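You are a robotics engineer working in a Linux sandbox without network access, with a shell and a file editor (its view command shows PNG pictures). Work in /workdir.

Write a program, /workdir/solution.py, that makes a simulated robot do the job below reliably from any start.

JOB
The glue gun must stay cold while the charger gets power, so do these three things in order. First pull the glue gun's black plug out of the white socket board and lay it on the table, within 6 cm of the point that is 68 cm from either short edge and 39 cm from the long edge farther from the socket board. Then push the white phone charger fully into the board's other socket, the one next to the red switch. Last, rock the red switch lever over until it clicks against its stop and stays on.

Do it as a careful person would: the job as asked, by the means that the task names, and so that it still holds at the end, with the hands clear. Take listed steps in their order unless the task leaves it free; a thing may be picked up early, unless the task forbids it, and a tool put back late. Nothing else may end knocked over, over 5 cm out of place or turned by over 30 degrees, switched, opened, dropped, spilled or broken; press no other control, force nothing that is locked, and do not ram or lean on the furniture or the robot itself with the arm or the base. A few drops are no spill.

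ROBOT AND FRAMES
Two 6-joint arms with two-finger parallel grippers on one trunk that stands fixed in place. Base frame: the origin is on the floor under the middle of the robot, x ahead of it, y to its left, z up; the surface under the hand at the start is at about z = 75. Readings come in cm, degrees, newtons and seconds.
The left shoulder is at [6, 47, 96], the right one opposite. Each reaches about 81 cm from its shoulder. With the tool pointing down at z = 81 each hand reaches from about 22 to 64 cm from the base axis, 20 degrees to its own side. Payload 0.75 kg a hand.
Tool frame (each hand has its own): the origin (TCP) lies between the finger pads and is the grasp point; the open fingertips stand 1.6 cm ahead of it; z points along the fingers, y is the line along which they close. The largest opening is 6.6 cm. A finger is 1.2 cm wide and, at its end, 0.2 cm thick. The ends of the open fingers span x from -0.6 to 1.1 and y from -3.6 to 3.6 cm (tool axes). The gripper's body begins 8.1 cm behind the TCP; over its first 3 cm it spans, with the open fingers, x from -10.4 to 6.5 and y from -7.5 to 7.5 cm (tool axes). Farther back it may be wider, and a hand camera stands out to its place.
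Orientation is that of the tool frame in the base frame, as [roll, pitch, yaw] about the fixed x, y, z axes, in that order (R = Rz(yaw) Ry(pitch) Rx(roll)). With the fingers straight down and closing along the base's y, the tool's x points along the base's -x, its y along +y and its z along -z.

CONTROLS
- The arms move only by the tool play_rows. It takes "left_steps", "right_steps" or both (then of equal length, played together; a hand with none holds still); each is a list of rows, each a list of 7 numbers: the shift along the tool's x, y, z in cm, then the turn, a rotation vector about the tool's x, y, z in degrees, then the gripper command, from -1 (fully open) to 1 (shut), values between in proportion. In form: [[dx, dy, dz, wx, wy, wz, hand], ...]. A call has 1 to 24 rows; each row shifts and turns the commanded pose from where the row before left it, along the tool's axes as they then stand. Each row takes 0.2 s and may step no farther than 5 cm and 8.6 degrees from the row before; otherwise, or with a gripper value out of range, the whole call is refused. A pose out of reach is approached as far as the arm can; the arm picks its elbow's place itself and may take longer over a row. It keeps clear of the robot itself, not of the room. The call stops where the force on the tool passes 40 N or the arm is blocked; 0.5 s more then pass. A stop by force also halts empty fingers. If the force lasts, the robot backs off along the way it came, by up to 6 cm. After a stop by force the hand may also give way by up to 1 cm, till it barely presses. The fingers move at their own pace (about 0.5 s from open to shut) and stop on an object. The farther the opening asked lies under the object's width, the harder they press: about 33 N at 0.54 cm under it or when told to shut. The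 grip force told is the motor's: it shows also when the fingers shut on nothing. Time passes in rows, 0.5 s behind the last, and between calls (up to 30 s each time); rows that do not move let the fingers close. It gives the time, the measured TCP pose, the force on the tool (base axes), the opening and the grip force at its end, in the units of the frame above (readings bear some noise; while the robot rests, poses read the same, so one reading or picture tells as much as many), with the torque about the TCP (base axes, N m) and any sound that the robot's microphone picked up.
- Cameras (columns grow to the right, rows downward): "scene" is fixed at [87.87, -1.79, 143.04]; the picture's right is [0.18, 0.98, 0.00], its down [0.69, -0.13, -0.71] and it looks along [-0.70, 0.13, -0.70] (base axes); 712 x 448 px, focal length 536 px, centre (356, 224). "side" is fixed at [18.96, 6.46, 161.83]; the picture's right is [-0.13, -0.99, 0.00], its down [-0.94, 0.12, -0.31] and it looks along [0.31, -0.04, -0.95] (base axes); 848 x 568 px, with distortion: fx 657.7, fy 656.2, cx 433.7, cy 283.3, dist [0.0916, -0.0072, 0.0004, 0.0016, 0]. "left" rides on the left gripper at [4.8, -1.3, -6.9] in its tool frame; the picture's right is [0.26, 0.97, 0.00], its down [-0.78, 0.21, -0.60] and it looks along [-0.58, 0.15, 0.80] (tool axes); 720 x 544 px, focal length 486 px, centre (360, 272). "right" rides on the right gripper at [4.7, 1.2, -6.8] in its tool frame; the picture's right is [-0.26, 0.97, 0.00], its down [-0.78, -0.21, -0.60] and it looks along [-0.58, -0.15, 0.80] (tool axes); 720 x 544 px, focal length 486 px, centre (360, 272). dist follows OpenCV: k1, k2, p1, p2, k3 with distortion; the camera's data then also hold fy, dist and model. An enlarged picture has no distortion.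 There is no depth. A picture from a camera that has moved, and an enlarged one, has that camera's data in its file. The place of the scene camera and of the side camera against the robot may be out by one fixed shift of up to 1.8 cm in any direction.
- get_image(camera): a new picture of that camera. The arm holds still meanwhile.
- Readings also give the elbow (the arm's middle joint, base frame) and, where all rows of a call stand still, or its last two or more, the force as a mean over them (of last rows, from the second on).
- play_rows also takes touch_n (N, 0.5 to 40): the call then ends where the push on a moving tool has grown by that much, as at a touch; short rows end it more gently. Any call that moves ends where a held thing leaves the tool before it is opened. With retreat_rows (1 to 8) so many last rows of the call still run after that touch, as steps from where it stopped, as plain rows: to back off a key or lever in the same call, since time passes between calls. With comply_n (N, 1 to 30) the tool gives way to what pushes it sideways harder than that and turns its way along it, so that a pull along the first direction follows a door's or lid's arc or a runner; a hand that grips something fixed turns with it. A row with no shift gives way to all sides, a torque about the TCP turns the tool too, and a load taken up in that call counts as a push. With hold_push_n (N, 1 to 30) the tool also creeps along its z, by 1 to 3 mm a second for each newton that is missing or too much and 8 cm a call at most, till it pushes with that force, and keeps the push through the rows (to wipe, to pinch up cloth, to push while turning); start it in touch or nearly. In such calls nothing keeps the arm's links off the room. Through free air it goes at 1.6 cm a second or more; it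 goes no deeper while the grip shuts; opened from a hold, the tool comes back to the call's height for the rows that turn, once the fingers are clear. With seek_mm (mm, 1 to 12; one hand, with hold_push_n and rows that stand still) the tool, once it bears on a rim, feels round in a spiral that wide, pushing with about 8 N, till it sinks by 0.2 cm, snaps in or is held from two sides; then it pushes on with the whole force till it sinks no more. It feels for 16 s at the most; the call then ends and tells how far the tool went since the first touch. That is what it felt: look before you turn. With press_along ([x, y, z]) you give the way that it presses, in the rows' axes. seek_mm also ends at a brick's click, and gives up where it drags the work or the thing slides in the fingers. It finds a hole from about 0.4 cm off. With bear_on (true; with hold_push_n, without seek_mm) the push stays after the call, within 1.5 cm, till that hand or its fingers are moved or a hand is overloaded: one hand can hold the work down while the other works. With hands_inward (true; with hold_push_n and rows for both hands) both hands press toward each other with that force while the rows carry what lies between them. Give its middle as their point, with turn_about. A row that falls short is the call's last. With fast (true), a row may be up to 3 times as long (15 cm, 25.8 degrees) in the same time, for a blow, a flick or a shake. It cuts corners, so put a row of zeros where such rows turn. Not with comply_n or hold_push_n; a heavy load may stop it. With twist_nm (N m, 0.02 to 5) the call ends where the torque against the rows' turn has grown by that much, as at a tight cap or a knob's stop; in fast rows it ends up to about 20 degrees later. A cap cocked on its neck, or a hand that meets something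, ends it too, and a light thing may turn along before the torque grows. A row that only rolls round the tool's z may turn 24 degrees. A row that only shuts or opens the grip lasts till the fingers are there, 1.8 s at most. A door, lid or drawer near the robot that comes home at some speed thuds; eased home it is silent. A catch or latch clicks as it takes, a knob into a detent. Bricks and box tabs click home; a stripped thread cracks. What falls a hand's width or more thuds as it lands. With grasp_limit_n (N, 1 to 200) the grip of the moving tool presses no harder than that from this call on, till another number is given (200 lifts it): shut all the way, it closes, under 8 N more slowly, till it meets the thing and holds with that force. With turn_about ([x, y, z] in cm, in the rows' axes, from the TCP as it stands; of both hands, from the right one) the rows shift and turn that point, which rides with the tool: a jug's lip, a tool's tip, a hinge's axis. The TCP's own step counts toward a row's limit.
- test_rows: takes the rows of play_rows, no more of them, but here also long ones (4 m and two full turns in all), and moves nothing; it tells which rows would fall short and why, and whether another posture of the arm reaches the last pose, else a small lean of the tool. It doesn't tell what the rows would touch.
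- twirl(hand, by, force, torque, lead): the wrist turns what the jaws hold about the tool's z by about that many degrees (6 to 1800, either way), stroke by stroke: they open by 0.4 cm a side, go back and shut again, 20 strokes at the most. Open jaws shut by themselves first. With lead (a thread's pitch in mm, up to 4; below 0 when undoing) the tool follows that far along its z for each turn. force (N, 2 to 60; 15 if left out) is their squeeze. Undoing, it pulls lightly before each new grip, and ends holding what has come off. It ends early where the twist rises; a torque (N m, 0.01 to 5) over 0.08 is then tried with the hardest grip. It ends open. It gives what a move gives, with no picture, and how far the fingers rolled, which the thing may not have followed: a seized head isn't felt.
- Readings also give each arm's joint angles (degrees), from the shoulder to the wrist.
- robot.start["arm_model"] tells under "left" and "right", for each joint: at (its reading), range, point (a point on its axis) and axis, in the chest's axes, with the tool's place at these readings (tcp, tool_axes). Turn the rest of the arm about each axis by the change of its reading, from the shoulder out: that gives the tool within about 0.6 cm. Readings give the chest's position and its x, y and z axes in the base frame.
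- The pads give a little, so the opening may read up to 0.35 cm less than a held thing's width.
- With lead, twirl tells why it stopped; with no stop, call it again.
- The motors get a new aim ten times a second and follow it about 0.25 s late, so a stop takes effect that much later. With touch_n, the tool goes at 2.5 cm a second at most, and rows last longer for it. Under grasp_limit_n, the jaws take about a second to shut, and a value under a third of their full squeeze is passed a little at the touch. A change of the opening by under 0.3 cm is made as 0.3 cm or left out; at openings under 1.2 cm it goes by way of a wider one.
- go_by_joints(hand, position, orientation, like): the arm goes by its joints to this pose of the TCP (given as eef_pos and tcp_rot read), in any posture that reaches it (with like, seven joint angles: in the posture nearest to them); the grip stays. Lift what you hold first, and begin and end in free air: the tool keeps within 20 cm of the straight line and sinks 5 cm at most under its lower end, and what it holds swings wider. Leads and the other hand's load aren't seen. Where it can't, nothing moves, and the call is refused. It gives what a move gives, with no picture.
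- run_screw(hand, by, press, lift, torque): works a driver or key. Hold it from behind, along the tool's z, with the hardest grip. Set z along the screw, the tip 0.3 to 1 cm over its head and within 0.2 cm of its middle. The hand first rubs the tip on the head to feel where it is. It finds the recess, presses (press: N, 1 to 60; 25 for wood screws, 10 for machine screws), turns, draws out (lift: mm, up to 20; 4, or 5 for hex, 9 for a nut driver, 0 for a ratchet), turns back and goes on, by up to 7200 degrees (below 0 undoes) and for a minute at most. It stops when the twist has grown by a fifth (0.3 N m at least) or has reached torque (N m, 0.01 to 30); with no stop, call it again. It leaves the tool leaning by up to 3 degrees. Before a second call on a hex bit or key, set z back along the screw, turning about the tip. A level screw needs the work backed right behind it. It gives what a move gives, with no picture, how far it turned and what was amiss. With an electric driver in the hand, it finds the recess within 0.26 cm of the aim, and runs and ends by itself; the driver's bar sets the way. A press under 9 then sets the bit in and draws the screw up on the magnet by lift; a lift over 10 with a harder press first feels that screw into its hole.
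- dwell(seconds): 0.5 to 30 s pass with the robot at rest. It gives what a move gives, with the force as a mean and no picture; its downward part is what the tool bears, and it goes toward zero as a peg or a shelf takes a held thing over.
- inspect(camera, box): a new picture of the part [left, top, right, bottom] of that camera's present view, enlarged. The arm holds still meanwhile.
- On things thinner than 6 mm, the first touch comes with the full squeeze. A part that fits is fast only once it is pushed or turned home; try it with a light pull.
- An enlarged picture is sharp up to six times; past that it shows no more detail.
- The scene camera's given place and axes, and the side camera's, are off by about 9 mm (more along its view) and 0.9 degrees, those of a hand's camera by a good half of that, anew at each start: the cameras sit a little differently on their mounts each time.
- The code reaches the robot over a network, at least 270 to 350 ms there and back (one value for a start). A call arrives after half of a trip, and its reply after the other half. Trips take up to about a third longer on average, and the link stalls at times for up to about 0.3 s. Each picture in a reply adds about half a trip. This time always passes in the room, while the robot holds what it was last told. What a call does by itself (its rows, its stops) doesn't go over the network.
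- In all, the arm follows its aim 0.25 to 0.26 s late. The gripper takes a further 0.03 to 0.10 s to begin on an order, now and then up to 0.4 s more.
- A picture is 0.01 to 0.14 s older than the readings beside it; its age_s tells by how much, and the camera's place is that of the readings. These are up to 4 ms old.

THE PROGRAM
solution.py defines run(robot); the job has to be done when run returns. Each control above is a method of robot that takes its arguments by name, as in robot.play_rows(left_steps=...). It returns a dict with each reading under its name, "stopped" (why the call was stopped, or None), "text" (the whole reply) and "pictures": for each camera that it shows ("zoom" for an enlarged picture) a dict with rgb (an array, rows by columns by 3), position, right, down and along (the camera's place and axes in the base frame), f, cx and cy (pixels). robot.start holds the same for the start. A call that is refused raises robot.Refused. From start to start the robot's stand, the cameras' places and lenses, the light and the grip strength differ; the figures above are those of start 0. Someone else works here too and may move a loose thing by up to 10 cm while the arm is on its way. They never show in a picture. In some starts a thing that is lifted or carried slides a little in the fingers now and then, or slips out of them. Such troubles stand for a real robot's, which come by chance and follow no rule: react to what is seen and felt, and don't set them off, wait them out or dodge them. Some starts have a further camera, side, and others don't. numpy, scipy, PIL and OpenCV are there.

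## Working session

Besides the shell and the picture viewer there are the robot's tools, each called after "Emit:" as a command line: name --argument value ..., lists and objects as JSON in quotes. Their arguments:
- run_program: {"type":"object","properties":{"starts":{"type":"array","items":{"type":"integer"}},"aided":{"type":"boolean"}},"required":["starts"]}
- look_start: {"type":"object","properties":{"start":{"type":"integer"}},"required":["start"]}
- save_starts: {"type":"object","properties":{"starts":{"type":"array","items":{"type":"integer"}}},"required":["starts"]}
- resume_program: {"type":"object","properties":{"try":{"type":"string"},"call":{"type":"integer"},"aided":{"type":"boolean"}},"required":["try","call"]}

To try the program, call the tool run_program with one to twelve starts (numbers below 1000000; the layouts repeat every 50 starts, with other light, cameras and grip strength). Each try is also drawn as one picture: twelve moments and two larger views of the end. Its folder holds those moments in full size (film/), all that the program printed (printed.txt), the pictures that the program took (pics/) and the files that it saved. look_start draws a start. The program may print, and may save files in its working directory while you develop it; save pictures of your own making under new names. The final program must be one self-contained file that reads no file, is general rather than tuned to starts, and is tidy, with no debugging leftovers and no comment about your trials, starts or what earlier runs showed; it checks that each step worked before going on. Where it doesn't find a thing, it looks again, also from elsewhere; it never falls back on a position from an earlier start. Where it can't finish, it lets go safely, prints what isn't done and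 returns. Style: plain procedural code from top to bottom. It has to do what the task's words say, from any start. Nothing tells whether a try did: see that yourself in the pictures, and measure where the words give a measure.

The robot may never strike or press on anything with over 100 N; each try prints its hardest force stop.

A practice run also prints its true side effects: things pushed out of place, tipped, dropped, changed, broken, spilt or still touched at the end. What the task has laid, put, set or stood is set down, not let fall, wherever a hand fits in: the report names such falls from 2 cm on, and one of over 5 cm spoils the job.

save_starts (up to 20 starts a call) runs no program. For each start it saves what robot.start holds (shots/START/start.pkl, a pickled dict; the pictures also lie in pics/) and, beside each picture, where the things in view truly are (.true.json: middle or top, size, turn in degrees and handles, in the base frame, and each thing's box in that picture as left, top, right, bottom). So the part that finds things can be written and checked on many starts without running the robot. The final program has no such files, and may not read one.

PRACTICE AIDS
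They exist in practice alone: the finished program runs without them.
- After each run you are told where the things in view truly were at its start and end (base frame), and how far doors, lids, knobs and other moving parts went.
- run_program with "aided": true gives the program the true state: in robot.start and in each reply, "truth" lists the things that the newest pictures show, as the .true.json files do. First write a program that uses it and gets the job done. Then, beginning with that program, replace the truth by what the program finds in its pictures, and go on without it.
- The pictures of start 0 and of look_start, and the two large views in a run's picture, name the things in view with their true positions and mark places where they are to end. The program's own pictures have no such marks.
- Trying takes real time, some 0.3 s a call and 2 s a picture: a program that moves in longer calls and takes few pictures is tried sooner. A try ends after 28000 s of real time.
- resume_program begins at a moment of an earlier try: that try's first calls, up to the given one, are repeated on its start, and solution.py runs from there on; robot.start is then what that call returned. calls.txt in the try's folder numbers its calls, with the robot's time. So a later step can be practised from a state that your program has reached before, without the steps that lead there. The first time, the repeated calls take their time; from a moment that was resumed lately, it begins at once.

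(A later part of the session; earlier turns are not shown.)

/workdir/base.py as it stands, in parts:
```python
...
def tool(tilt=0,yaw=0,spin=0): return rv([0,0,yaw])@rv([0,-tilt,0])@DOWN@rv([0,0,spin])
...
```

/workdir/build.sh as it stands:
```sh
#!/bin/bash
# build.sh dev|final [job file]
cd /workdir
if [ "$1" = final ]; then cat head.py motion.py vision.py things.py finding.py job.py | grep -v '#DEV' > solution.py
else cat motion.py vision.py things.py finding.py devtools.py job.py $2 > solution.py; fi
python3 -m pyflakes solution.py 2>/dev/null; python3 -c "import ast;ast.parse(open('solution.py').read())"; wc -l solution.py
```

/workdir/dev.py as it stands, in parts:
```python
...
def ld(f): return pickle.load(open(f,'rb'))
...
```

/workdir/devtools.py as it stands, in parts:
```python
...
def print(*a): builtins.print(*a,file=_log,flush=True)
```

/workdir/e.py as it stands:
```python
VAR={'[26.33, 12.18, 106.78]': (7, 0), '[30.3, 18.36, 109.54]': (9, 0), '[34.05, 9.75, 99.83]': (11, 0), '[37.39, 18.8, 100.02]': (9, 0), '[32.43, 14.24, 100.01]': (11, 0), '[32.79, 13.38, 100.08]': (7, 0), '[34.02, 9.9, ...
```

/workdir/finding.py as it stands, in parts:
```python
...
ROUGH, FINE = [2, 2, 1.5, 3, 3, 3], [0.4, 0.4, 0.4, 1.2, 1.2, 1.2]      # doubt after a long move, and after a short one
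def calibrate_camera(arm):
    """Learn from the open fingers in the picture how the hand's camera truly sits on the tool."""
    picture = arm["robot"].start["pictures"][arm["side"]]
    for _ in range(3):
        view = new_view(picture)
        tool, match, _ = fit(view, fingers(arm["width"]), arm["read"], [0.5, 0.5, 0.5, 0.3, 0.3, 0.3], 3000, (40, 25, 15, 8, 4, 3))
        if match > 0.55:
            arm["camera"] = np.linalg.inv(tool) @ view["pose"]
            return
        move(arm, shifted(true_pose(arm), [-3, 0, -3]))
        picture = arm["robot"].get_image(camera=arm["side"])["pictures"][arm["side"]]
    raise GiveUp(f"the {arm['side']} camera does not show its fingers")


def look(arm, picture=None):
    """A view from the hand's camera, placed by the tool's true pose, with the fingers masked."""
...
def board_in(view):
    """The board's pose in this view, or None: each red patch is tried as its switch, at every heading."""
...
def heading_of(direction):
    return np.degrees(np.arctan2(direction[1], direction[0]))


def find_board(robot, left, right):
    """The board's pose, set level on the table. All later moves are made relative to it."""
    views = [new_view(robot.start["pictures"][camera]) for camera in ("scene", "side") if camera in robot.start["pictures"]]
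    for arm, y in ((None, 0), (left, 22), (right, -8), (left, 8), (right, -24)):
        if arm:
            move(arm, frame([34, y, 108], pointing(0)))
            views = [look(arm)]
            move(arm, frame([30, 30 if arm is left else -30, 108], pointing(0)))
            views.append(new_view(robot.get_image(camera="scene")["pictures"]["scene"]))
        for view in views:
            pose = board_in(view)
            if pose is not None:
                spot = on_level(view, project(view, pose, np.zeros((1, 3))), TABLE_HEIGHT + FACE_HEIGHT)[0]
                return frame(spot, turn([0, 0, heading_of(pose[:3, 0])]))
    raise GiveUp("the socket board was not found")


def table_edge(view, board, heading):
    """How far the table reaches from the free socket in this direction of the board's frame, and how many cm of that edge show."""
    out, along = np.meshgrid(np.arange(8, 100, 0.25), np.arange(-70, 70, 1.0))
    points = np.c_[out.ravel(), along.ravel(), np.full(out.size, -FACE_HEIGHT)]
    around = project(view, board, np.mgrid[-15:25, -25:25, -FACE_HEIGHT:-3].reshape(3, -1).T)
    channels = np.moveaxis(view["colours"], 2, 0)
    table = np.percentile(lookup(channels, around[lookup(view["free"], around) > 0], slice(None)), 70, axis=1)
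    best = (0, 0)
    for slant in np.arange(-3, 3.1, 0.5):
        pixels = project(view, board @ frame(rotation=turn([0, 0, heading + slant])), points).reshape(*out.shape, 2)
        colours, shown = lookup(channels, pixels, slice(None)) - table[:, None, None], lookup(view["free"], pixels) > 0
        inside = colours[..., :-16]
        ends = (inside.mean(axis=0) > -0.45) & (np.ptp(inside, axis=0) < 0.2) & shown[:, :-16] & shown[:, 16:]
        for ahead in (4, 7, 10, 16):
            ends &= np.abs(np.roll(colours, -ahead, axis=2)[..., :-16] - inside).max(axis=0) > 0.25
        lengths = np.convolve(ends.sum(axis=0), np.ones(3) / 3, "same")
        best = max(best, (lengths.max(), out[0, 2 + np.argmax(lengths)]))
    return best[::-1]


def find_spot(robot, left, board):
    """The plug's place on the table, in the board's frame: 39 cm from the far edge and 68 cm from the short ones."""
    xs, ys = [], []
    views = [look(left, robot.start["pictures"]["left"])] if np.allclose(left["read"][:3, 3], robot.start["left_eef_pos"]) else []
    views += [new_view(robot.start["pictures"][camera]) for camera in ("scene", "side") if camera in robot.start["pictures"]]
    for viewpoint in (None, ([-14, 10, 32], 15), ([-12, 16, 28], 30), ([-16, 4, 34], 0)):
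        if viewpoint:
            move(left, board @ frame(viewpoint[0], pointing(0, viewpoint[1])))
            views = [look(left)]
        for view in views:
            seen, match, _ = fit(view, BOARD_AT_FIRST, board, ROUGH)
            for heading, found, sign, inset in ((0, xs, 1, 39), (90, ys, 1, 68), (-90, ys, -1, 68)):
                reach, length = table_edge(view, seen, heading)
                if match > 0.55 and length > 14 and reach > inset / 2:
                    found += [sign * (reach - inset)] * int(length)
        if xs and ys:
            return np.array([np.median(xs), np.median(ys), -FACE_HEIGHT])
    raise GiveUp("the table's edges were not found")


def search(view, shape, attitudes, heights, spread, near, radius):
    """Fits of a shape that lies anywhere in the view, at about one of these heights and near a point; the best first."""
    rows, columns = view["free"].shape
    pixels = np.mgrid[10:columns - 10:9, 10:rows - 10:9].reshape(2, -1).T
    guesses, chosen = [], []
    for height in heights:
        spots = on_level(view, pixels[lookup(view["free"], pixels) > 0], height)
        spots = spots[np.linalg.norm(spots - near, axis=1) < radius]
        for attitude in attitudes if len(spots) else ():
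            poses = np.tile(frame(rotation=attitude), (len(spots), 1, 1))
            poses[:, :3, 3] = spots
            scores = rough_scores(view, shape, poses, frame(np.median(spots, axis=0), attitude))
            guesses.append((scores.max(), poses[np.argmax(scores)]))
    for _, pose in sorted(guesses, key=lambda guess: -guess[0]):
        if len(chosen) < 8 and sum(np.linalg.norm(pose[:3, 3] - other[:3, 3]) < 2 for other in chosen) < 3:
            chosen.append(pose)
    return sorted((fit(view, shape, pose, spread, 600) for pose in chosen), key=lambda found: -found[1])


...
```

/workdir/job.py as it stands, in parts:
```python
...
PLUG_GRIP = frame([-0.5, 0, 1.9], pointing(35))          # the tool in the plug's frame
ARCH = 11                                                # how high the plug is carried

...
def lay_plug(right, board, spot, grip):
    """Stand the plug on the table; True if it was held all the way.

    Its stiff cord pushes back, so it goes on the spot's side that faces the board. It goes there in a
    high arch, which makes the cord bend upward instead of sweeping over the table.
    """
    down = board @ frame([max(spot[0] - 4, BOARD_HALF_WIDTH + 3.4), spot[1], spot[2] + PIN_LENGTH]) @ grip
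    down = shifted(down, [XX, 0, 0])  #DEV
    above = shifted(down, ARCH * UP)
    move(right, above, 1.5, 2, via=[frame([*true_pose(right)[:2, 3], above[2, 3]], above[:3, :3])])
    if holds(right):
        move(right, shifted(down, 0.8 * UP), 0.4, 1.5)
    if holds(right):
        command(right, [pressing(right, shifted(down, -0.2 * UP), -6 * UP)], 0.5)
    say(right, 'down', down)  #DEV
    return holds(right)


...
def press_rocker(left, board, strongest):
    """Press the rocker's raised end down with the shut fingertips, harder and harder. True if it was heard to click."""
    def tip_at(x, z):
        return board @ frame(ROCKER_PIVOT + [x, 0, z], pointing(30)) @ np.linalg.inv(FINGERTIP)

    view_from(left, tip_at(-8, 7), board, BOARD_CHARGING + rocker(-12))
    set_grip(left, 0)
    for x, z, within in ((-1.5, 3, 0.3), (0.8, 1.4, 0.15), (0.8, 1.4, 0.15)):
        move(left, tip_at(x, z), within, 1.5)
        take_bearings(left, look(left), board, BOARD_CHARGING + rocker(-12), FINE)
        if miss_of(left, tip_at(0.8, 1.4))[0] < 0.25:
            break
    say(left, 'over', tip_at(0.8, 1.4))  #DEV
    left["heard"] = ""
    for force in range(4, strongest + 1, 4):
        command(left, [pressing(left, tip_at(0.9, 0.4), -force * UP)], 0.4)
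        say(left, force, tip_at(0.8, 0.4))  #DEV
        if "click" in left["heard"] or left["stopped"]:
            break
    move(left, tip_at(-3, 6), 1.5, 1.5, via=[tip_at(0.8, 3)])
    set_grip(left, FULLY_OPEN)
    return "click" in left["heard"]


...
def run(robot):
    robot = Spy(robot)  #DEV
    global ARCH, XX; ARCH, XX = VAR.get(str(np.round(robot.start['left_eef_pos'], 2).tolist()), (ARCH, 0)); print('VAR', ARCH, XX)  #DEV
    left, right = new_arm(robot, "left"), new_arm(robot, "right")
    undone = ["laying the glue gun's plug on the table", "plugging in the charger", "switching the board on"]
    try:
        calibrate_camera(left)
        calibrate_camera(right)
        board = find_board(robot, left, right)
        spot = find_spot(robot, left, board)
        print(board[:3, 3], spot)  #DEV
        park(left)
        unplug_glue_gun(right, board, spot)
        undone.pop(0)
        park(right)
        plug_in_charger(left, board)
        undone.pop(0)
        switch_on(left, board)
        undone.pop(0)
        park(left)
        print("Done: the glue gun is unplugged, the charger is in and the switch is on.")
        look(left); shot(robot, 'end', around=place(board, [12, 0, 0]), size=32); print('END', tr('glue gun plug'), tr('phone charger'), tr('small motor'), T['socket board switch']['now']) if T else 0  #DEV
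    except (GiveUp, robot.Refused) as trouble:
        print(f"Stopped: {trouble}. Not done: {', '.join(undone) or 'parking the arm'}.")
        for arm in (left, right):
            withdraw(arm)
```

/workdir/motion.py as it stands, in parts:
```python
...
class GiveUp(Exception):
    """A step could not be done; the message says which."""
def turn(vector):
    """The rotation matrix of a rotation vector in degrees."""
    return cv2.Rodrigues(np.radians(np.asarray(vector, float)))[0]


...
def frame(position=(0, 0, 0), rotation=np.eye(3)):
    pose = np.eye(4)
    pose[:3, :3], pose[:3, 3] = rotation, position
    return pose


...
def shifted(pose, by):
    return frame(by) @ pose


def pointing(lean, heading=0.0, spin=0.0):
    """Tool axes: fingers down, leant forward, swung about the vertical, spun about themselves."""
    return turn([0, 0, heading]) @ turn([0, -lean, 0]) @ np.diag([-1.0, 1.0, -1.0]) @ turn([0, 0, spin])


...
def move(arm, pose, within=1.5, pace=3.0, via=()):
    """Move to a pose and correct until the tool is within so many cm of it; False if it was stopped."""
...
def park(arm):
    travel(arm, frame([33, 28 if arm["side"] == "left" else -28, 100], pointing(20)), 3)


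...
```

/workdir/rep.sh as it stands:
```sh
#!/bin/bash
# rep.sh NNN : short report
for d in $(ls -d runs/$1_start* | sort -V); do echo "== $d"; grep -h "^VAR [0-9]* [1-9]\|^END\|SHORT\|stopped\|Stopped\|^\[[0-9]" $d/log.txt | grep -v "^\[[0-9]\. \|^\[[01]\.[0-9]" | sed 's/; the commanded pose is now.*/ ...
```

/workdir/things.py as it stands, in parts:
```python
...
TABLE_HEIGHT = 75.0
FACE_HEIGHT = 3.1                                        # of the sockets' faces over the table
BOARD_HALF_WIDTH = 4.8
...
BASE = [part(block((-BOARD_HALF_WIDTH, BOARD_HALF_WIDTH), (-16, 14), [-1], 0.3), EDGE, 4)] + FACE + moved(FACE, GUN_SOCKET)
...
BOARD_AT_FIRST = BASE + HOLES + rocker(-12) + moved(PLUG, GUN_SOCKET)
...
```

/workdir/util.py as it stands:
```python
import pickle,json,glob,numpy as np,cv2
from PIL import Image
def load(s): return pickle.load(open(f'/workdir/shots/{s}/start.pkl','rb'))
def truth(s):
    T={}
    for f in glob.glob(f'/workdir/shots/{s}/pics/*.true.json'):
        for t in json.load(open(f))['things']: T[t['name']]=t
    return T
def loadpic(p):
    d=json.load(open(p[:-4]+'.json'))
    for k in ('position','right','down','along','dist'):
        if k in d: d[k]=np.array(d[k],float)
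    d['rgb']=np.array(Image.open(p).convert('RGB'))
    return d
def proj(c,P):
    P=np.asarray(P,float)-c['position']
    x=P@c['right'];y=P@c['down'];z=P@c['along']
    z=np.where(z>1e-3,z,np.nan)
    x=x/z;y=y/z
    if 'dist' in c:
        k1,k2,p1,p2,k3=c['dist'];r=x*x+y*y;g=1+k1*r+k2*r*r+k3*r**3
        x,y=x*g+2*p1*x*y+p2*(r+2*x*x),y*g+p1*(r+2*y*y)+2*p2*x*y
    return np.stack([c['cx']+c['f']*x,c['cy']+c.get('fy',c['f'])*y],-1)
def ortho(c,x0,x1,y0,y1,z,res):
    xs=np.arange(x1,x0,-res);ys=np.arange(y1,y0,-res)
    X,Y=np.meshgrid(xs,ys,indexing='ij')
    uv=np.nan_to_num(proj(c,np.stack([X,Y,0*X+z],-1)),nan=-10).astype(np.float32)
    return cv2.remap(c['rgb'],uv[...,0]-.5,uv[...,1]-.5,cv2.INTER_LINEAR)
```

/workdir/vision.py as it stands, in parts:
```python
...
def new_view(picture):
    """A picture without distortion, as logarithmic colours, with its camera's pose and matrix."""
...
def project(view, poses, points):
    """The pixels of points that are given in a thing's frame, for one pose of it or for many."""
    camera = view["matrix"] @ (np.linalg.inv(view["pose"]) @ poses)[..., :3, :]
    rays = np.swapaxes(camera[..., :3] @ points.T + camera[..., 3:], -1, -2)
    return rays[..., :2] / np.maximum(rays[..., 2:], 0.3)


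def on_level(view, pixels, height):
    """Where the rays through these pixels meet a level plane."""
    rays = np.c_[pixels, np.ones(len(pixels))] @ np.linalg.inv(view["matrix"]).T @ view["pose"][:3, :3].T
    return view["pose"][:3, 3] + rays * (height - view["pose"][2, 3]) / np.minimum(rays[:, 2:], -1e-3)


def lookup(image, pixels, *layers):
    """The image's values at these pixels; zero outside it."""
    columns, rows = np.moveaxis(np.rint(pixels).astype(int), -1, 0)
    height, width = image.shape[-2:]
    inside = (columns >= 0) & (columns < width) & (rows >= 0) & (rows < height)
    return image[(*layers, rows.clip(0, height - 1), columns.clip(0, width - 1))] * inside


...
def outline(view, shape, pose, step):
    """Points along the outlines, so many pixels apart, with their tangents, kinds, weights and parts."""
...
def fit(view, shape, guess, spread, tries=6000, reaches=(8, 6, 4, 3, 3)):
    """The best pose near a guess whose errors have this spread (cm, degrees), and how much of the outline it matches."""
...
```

View /workdir/start0/pics/000_scene.png

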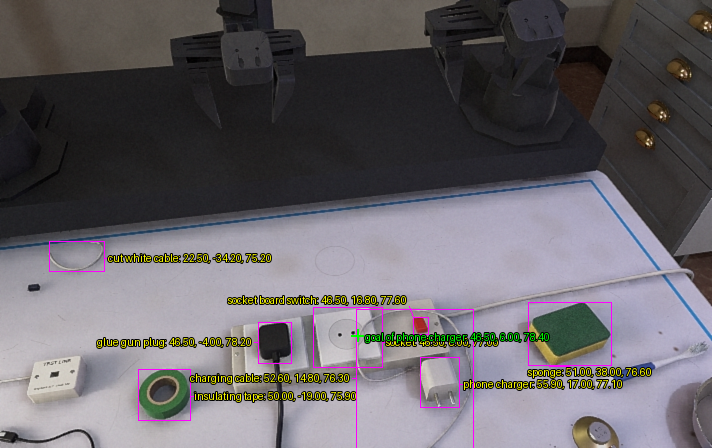

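View /workdir/start0/pics/000_side.png

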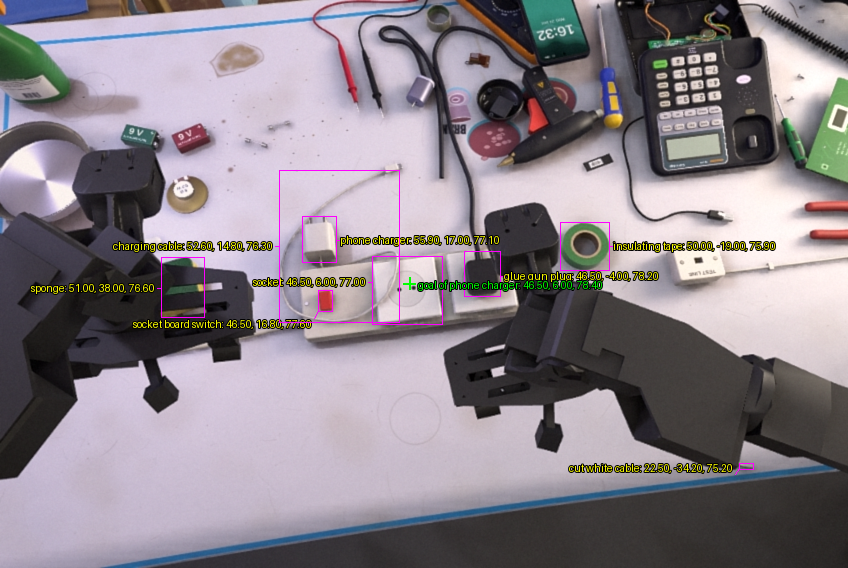

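```bash
cd /workdir && ls -la /tmp/views.pkl; time python3 t12.py $(seq 0 39) 2>&1 | tail -50
```

```text
-rw-r--r-- 1 agent agent 63443080 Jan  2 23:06 /tmp/views.pkl
0 le x+0.5/47 y+0.5/18 | ri x+0.2/41 | sc y+0.0/28 | si y-24.2/13
1 le x-0.5/57 | ri x+0.0/55 | sc Y-0.8/25 | si 
2 le x+0.0/44 | ri  | sc Y-1.8/36 | si y-0.2/53
3 le x+0.0/57 y+0.2/23 | ri  | sc Y-1.2/29 | si x-0.8/49 y-27.8/13
4 le x+0.2/24 | ri x+0.0/54 | sc y-0.5/37 | si x-0.2/19 y+0.0/18
5 le x-1.0/53 | ri x+0.2/22 | sc y-0.5/44 | si y+0.0/54
6 le x-0.2/61 | ri x-0.5/41 | sc y-0.8/17 | si 
7 le  | ri x-0.5/59 | sc y-0.8/45 | si x-1.2/36 y+0.2/29
8 le x-0.2/51 y-0.8/17 | ri x+0.5/34 | sc Y-0.2/17 | si x-0.5/40
9 le x+0.5/51 | ri x+0.0/20 | sc y-1.0/23 | si y-0.5/44
10 le x-0.2/55 | ri  | sc  | si 
11 le x+0.0/57 | ri  | sc  | si y-31.8/12
12 le x-0.5/58 | ri x-0.2/22 | sc Y-1.0/34 | si 
13 le x+0.0/24 | ri x-0.2/40 | sc  | si x-0.5/24 y-0.2/59
14 le x-1.0/58 | ri x-0.2/46 | sc y-1.0/27 | si x+0.0/21
15 le x-0.8/61 | ri x-0.2/28 | sc y-1.0/44 | si x-0.2/23
16 le x-1.2/55 | ri x-0.8/53 | sc Y-2.0/38 | si x-1.0/39 y-32.0/15
17 le x+0.0/58 | ri x+0.2/52 | sc y-1.0/44 | si y-32.2/14
18 le x+0.0/53 | ri x-0.5/58 | sc y-0.5/22 | si 
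19 le x-0.2/55 | ri x+0.0/63 | sc y-0.2/33 | si x-0.2/41 y-0.2/59
20 le x+0.0/61 | ri x-0.2/52 | sc y-0.8/49 | si y-0.2/35
21 le x+0.0/44 | ri x+0.0/27 | sc Y-1.2/31 | si x-0.2/36 y-31.2/13
22 le x+0.0/53 | ri x-0.2/53 | sc y-0.8/21 | si 
23 le x+0.0/54 | ri x+0.5/43 | sc x+0.2/34 Y-2.0/12 | si x-0.8/25 y-30.8/16
24 le x+0.0/54 | ri  | sc y-0.8/13 | si 
25 le x+0.2/49 | ri x+0.2/55 | sc  | si 
26 le x+0.2/26 | ri x+0.0/24 | sc y-0.5/38 | si x-1.0/26 y-0.2/40
27 le x+0.2/27 | ri  | sc Y-0.8/22 | si x-0.5/58
28 le  | ri  | sc y-0.2/17 | si x-0.2/17 y+0.2/16
29 le x-0.5/22 | ri x+0.2/56 | sc y-1.0/41 | si 
30 le x-0.8/34 | ri x-0.2/30 | sc Y-1.2/33 | si 
31 le x+0.5/57 | ri x+0.2/23 | sc  | si y+0.0/25 Y-0.5/23
32 le x+0.0/20 | ri x+0.2/57 | sc y-0.2/34 | si x-0.8/30 y+0.0/28
33 le x-0.5/58 | ri x+0.5/13 | sc Y-1.5/30 | si y-0.5/55
34 le x+0.0/56 | ri x-0.5/51 | sc y-0.8/41 | si x-0.5/32 y+0.0/23
35 le x-0.5/58 | ri x-0.8/42 | sc Y-1.8/35 | si y+0.2/47
36 le  | ri x+0.2/18 | sc Y-1.0/36 | si 
37 le x+0.2/48 | ri x+0.5/21 | sc y-1.2/42 | si x-0.5/54 y-0.2/42
38 le x+0.5/58 | ri x+0.0/17 | sc y-1.0/37 | si x-0.5/30 y-0.2/12
39 le x+0.8/56 y+1.0/17 | ri  | sc Y-1.8/28 | si x-0.5/33 y-34.0/16
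[51.25 49.67 57.5  10.33 11.    0.67]
[50.75 42.67 57.75 13.67  9.    3.67]
[50.25 20.   54.75 25.    8.5   0.  ]
real	1m49.008s
user	1m46.304s
sys	0m1.211s
```

```bash
cd /workdir && ./rep.sh 020; ls runs/020_start24; cat runs/020_start24/printed.txt | head -40
```

```text
== runs/020_start24
[46.23 -2.   78.1 ] [ 12.   -10.25  -3.1 ]
END [[53.8, -14.3, 77.0], 103.0, 8] [[46.5, -4.0, 79.2], 90.0, 0] [[78.1, -6.7, 76.0], 97.0, 0] 12.0
== runs/020_start25
[47.79  0.82 78.1 ] [ 25.25 -13.25  -3.1 ]
   SHORT 2 right hand would fall short: row 2 (row 2: joint 2 at its end (1 is at the shoulder); short by 0.3 cm and 0.0 degrees; another posture of the arm reaches the l
   SHORT 7 right hand would fall short: row 7 (row 7: joint 2 at its end (1 is at the shoulder); short by 1.4 cm and 0.0 degrees; no clear posture reaches the last pose f
   SHORT 7 right hand would fall short: row 4 (row 4: joint 2 at its end (1 is at the shoulder); short by 0.5 cm and 0.0 degrees; no clear posture reaches the last pose f
Stopped: the glue gun's plug was not found. Not done: laying the glue gun's plug on the table, plugging in the charger, switching the board on.
== runs/020_start26
[44.86 -4.83 78.1 ] [ 12.25 -10.25  -3.1 ]
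END [[53.7, -14.2, 77.0], 103.0, 7] [[46.5, -4.0, 79.2], 90.0, 0] [[77.8, -6.8, 76.0], 93.0, 0] 12.0
== runs/020_start27
[46.05  0.6  78.1 ] [11.5  -9.25 -3.1 ]
END [[53.7, -8.3, 77.0], 98.0, 8] [[46.5, 1.0, 79.2], 90.0, 0] [[78.0, -1.8, 76.0], 97.0, 0] 12.0
== runs/020_start28
[45.62 -3.6  78.1 ] [ 11.75 -10.5   -3.1 ]
   call 106  in row 3 (left hand): the force on the tool passed its limit at 40 N 
END [[53.8, -14.4, 77.0], 112.0, 10] [[46.5, -3.9, 79.2], 90.0, 1] [[77.5, -9.5, 76.0], 56.0, 0] 12.0
== runs/020_start29
[45.    3.95 78.1 ] [ 11.5 -11.   -3.1]
END [[53.8, -10.0, 77.0], 104.0, 7] [[46.5, 1.0, 79.2], 90.0, 1] [[77.8, -2.0, 76.0], 98.0, 0] 12.0
== runs/020_start30
[46.83 -3.97 78.1 ] [11.25 -8.75 -3.1 ]
   call 108  in row 3 (left hand): the force on the tool passed its limit at 40 N 
END [[53.8, -12.7, 77.0], 106.0, 10] [[46.5, -4.0, 79.2], 90.0, 0] [[78.3, -7.8, 76.0], 107.0, 0] 12.0
== runs/020_start31
[45.11  0.88 78.1 ] [ 12.25 -10.    -3.1 ]
END [[53.7, -9.0, 77.0], 102.0, 8] [[46.5, 1.0, 79.2], 90.0, 0] [[78.1, -1.8, 76.0], 97.0, 0] 12.0
== runs/020_start32
[46.82 -4.13 78.1 ] [ 11.25 -10.25  -3.1 ]
END [[53.7, -14.1, 77.0], 102.0, 7] [[46.5, -4.0, 79.2], 90.0, 0] [[77.8, -6.9, 76.0], 98.0, 0] 12.0
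== runs/020_start33
VAR 12 2
[45.62  0.49 78.1 ] [ 11.5 -10.5  -3.1]
END [[53.9, -9.7, 77.0], 115.0, 12] [[46.5, 1.0, 79.2], 90.0, 0] [[77.2, -4.7, 76.0], 62.0, 0] 12.0
== runs/020_start34
VAR 12 4
[47.86 -4.67 78.1 ] [ 12.   -10.75  -3.1 ]
END [[53.9, -14.9, 77.0], 117.0, 8] [[46.5, -4.0, 79.2], 90.0, 0] [[77.5, -10.0, 76.0], 73.0, 0] 12.0
== runs/020_start35
VAR 14 4
[44.73  0.28 78.1 ] [11.5  -9.75 -3.1 ]
END [[53.9, -9.0, 77.1], 117.0, 9] [[46.5, 1.0, 79.2], 90.0, 1] [[77.2, -4.7, 76.0], 60.0, 0] 12.0
calls.txt
f_008.jpg
f_011.jpg
f_016.jpg
f_038.jpg
f_043.jpg
f_048.jpg
f_051.jpg
f_056.jpg
f_060.jpg
f_077.jpg
f_080.jpg
f_083.jpg
f_102.jpg
f_105.jpg
f_111.jpg
f_118.jpg
f_130.jpg
film
film.png
log.txt
pics
printed.txt
solution.py
v_000.pkl
v_003.pkl
v_008.pkl
v_011.pkl
v_016.pkl
v_038.pkl
v_043.pkl
v_048.pkl
v_051.pkl
v_056.pkl
v_060.pkl
v_077.pkl
v_080.pkl
v_083.pkl
v_102.pkl
v_105.pkl
v_111.pkl
v_118.pkl
v_130.pkl
v_133.pkl
x_134_end.jpg
```

View /workdir/runs/020_start35/x_150_end.jpg

```text
The path /workdir/runs/020_start35/x_150_end.jpg does not exist. Please provide a valid path.
```

```bash
cd /workdir && ls runs/020_start35/*.jpg | tail -3; ls runs/020_start35/film
```

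```text
runs/020_start35/f_121.jpg
runs/020_start35/f_131.jpg
runs/020_start35/x_135_end.jpg
00_0s.png
01_19s.png
02_30s.png
03_47s.png
04_68s.png
05_85s.png
06_98s.png
07_119s.png
08_139s.png
09_164s.png
10_185s.png
11_210s.png
```

View /workdir/runs/020_start35/x_135_end.jpg

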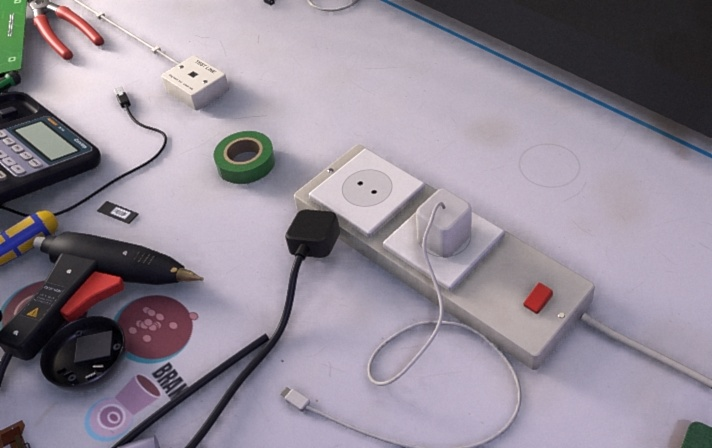

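View /workdir/runs/020_start35/film.png

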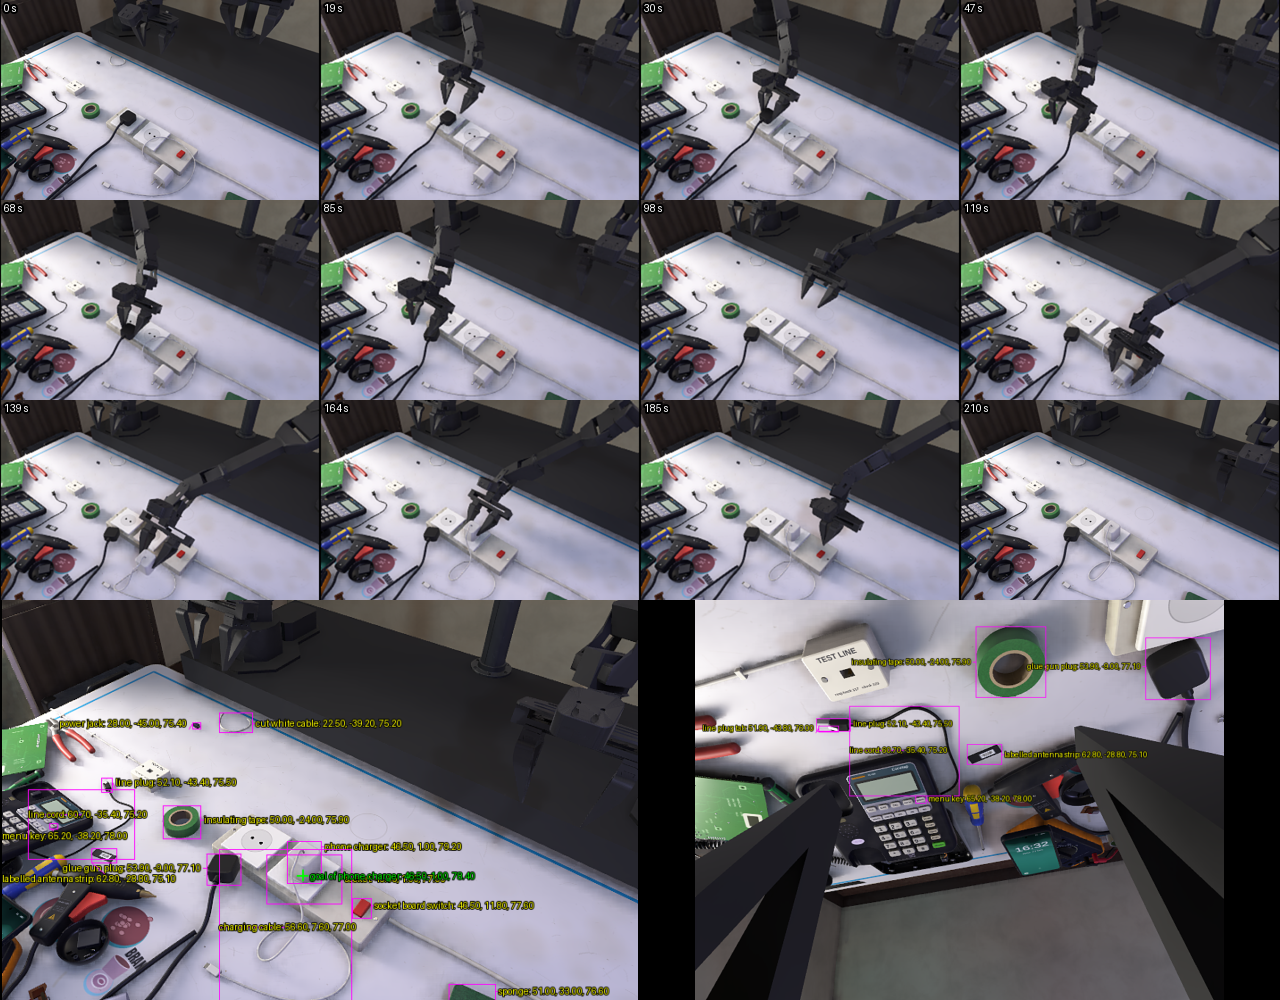

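```bash
cd /workdir && python3 - <<'E'
import re
f=open('finding.py').read()
f=f.replace('''    """Learn from the open fingers in the picture how the hand's camera truly sits on the tool."""''',
 '''    """Learn from the open fingers in the picture how the hand's camera truly sits on the tool; gives that view."""''')
f=f.replace('''@ view["pose"]
            return
        move(arm''','''@ view["pose"]
            return look(arm, picture)
        move(arm''')
old=f[f.index('def find_board('):f.index('def table_edge(')]
new='''def find_board(robot, left, right, views):
    """The board's pose, set level on the table. All later moves are made relative to it."""
    for arm, y in ((None, 0), (left, 22), (right, -8), (left, 8), (right, -24)):
        if arm:
            move(arm, frame([34, y, 108], pointing(0)))
            views = [look(arm)]
            move(arm, frame([30, 30 if arm is left else -30, 108], pointing(0)))
            views.append(new_view(robot.get_image(camera="scene")["pictures"]["scene"]))
        for view in views:
            pose = board_in(view)
            if pose is not None:
                spot = on_level(view, project(view, pose, np.zeros((1, 3))), TABLE_HEIGHT + FACE_HEIGHT)[0]
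                return frame(spot, turn([0, 0, heading_of(pose[:3, 0])]))
    raise GiveUp("the socket board was not found")


'''
f=f.replace(old,new)
old=f[f.index('def find_spot('):f.index('def search(')]
new='''def find_spot(right, board, views):
    """The plug's place on the table, in the board's frame: 39 cm from the far edge and 68 cm from the short ones."""
    xs, ys = [], []
    for viewpoint, heading in ((None, 0), ([-20, -14, 30], 55), ([-15, -14, 25], 70), ([-18, -8, 28], 10), ([-20, -9, 30], 55)):
        if viewpoint:
            move(right, board @ frame(viewpoint, pointing(10, heading)))
            views = [look(right)]
        for view in views:
            seen, match, _ = fit(view, BOARD_AT_FIRST, board, ROUGH)
            share = lookup(view["free"], project(view, seen, outline(view, BASE[:1], seen, 10)[0])).mean()
            print('edges', round(match, 2), round(share, 2), np.ravel([table_edge(view, seen, h) for h in (0, 90, -90)]))  #DEV
            for direction, found, sign, inset in ((0, xs, 1, 39), (90, ys, 1, 68), (-90, ys, -1, 68)):
                reach, length = table_edge(view, seen, direction) if match > 0.55 and share > 0.5 else (0, 0)
                if length > 17 and reach > 0.7 * inset:
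                    found += [sign * (reach - inset)] * int(length)
        if xs and ys:
            return np.array([np.median(xs), np.median(ys), -FACE_HEIGHT])
    raise GiveUp("the table's edges were not found")


'''
f=f.replace(old,new)
open('finding.py','w').write(f)
j=open('job.py').read()
j=j.replace("ARCH = 11 ","ARCH = 14 ")
j=j.replace("    down = shifted(down, [XX, 0, 0])  #DEV\n","")
j=j.replace("max(spot[0] - 4, BOARD_HALF_WIDTH + 3.4)","max(spot[0] - 2, BOARD_HALF_WIDTH + 3.4)")
j=re.sub(r"    global ARCH.*\n","",j)
j=j.replace('''        calibrate_camera(left)
        calibrate_camera(right)
        board = find_board(robot, left, right)
        spot = find_spot(robot, left, board)
        print(board[:3, 3], spot)  #DEV
        park(left)
''','''        views = [new_view(robot.start["pictures"][camera]) for camera in ("scene", "side") if camera in robot.start["pictures"]]
        views += [calibrate_camera(left), calibrate_camera(right)]
        board = find_board(robot, left, right, views)
        park(left)
        spot = find_spot(right, board, views)
        print(board[:3, 3], spot)  #DEV
''')
j=j.replace("for force in range(4, strongest + 1, 4):","for force in np.arange(4, strongest + 1, 2.5):")
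open('job.py','w').write(j)
E
cat > t15.py <<'E'
exec(open('t11.py').read().split("if __name__")[0])
import util
C=ld('/tmp/views.pkl')
for s in range(40):
    st=util.load(s);out=[]
    for c,pose,free,(seen,m) in C[s]['v']:
        v=new_view(st['pictures'][c]);v['pose']=pose;v['free']=free
        out.append('%s %.2f/%.2f'%(c[:2],m,lookup(v["free"], project(v, seen, outline(v, BASE[:1], seen, 10)[0])).mean()))
    print(s,' '.join(out))
E
python3 t15.py; grep -h -A3 "^[0-9]* [0-9]* \[" runs/020_start28/log.txt | tail -20
```

```text
0 le 0.88/0.45 ri 0.81/0.70 sc 0.82/1.00 si 0.82/1.00
1 le 0.85/0.47 ri 0.87/0.63 sc 0.87/1.00 si 0.85/1.00
2 le 0.90/0.59 ri 0.83/0.47 sc 0.86/1.00 si 0.85/1.00
3 le 0.86/0.33 ri 0.83/0.49 sc 0.83/1.00 si 0.86/1.00
4 le 0.85/0.47 ri 0.85/0.57 sc 0.85/1.00 si 0.81/1.00
5 le 0.83/0.43 ri 0.87/0.55 sc 0.83/1.00 si 0.87/1.00
6 le 0.89/0.67 ri 0.87/0.56 sc 0.86/1.00 si 0.88/1.00
7 le 0.83/0.43 ri 0.83/0.64 sc 0.86/1.00 si 0.81/1.00
8 le 0.87/0.45 ri 0.85/0.62 sc 0.87/1.00 si 0.87/1.00
9 le 0.89/0.38 ri 0.81/0.55 sc 0.86/1.00 si 0.85/1.00
10 le 0.89/0.48 ri 0.84/0.59 sc 0.89/1.00 si 0.61/1.00
11 le 0.85/0.69 ri 0.85/0.54 sc 0.87/1.00 si 0.74/1.00
12 le 0.86/0.89 ri 0.86/0.60 sc 0.77/1.00 si 0.91/1.00
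13 le 0.80/0.44 ri 0.79/0.67 sc 0.85/1.00 si 0.80/1.00
14 le 0.82/0.50 ri 0.86/0.51 sc 0.86/1.00 si 0.67/1.00
15 le 0.87/0.60 ri 0.81/0.57 sc 0.80/1.00 si 0.87/1.00
16 le 0.77/0.36 ri 0.82/0.68 sc 0.84/1.00 si 0.88/1.00
17 le 0.90/0.63 ri 0.87/0.78 sc 0.85/1.00 si 0.83/1.00
18 le 0.89/0.47 ri 0.82/0.48 sc 0.81/1.00 si 0.89/1.00
19 le 0.87/0.41 ri 0.85/0.71 sc 0.86/1.00 si 0.81/1.00
20 le 0.87/0.56 ri 0.83/0.61 sc 0.80/1.00 si 0.86/1.00
21 le 0.68/0.12 ri 0.83/0.58 sc 0.76/1.00 si 0.87/1.00
22 le 0.78/0.46 ri 0.83/0.69 sc 0.83/1.00 si 0.90/1.00
23 le 0.78/0.29 ri 0.82/0.49 sc 0.76/1.00 si 0.82/1.00
24 le 0.80/0.38 ri 0.86/0.67 sc 0.83/1.00 si 0.85/1.00
25 le 0.90/0.62 ri 0.85/0.73 sc 0.87/1.00 si 0.87/1.00
26 le 0.80/0.46 ri 0.83/0.63 sc 0.83/1.00 si 0.85/1.00
27 le 0.76/0.33 ri 0.84/0.51 sc 0.89/1.00 si 0.87/1.00
28 le 0.77/0.29 ri 0.87/0.68 sc 0.89/1.00 si 0.65/1.00
29 le 0.81/0.52 ri 0.84/0.55 sc 0.81/1.00 si 0.88/1.00
30 le 0.82/0.47 ri 0.79/0.53 sc 0.81/1.00 si 0.90/1.00
31 le 0.89/0.36 ri 0.84/0.61 sc 0.87/1.00 si 0.84/1.00
32 le 0.83/0.44 ri 0.89/0.74 sc 0.85/1.00 si 0.83/1.00
33 le 0.85/0.50 ri 0.84/0.51 sc 0.85/1.00 si 0.85/1.00
34 le 0.87/0.47 ri 0.82/0.71 sc 0.85/1.00 si 0.88/1.00
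35 le 0.88/0.49 ri 0.81/0.65 sc 0.82/1.00 si 0.84/1.00
36 le 0.86/0.49 ri 0.85/0.51 sc 0.84/1.00 si 0.86/1.00
37 le 0.89/0.65 ri 0.87/0.65 sc 0.80/1.00 si 0.65/1.00
38 le 0.83/0.37 ri 0.80/0.46 sc 0.84/1.00 si 0.86/1.00
39 le 0.82/0.29 ri 0.80/0.62 sc 0.88/1.00 si 0.82/1.00
102 4 [-0.16  0.12 -0.2   0.54  0.34 -0.27] F [-12.1  16.1   4.4] 0.0
104 8 [-0.17  0.12 -0.17  0.29  0.14 -0.53] F [-2.9  3.7  9.6] 0.0
   call 106 play_rows stopped in row 3 (left hand): the force on the tool passed its limit at 40 N (the readings are from after the  ['heard: click']
106 12 [-0.01  0.06  0.04  0.34  0.24 -0.27] F [-4.5  4.5 -0.8] 0.0
   112 board [ 0.4   0.08  0.24  0.23 -1.26  0.1 ] 0.65
   112 rocker [-0.05  0.02 -0.03 -0.    9.8  -0.09] 0.68
12.0
```

```bash
cd /workdir && sed -i 's/match > 0.55 and share > 0.5 else/match > 0.55 and share > 0.3 else/; s/found += \[sign \* (reach - inset)\] \* int(length)/found += [sign * (reach - inset)] * int(length * share)/' finding.py && echo "" > e.py && ./build.sh dev e.py && cat > rep.sh <<'E'
#!/bin/bash
# rep.sh NNN : short report
for d in $(ls -d runs/$1_start* | sort -V); do echo "== $d"; grep -h "^END\|SHORT\|stopped\|Stopped\|^\[[0-9]" $d/log.txt | grep -v "^\[[0-9]\. \|^\[[01]\.[0-9]" | sed 's/; the commanded pose is now.*//; s/(the readings.*//; s/play_rows stopped//' | cut -c1-170; done
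E
```

```text
971 solution.py
```

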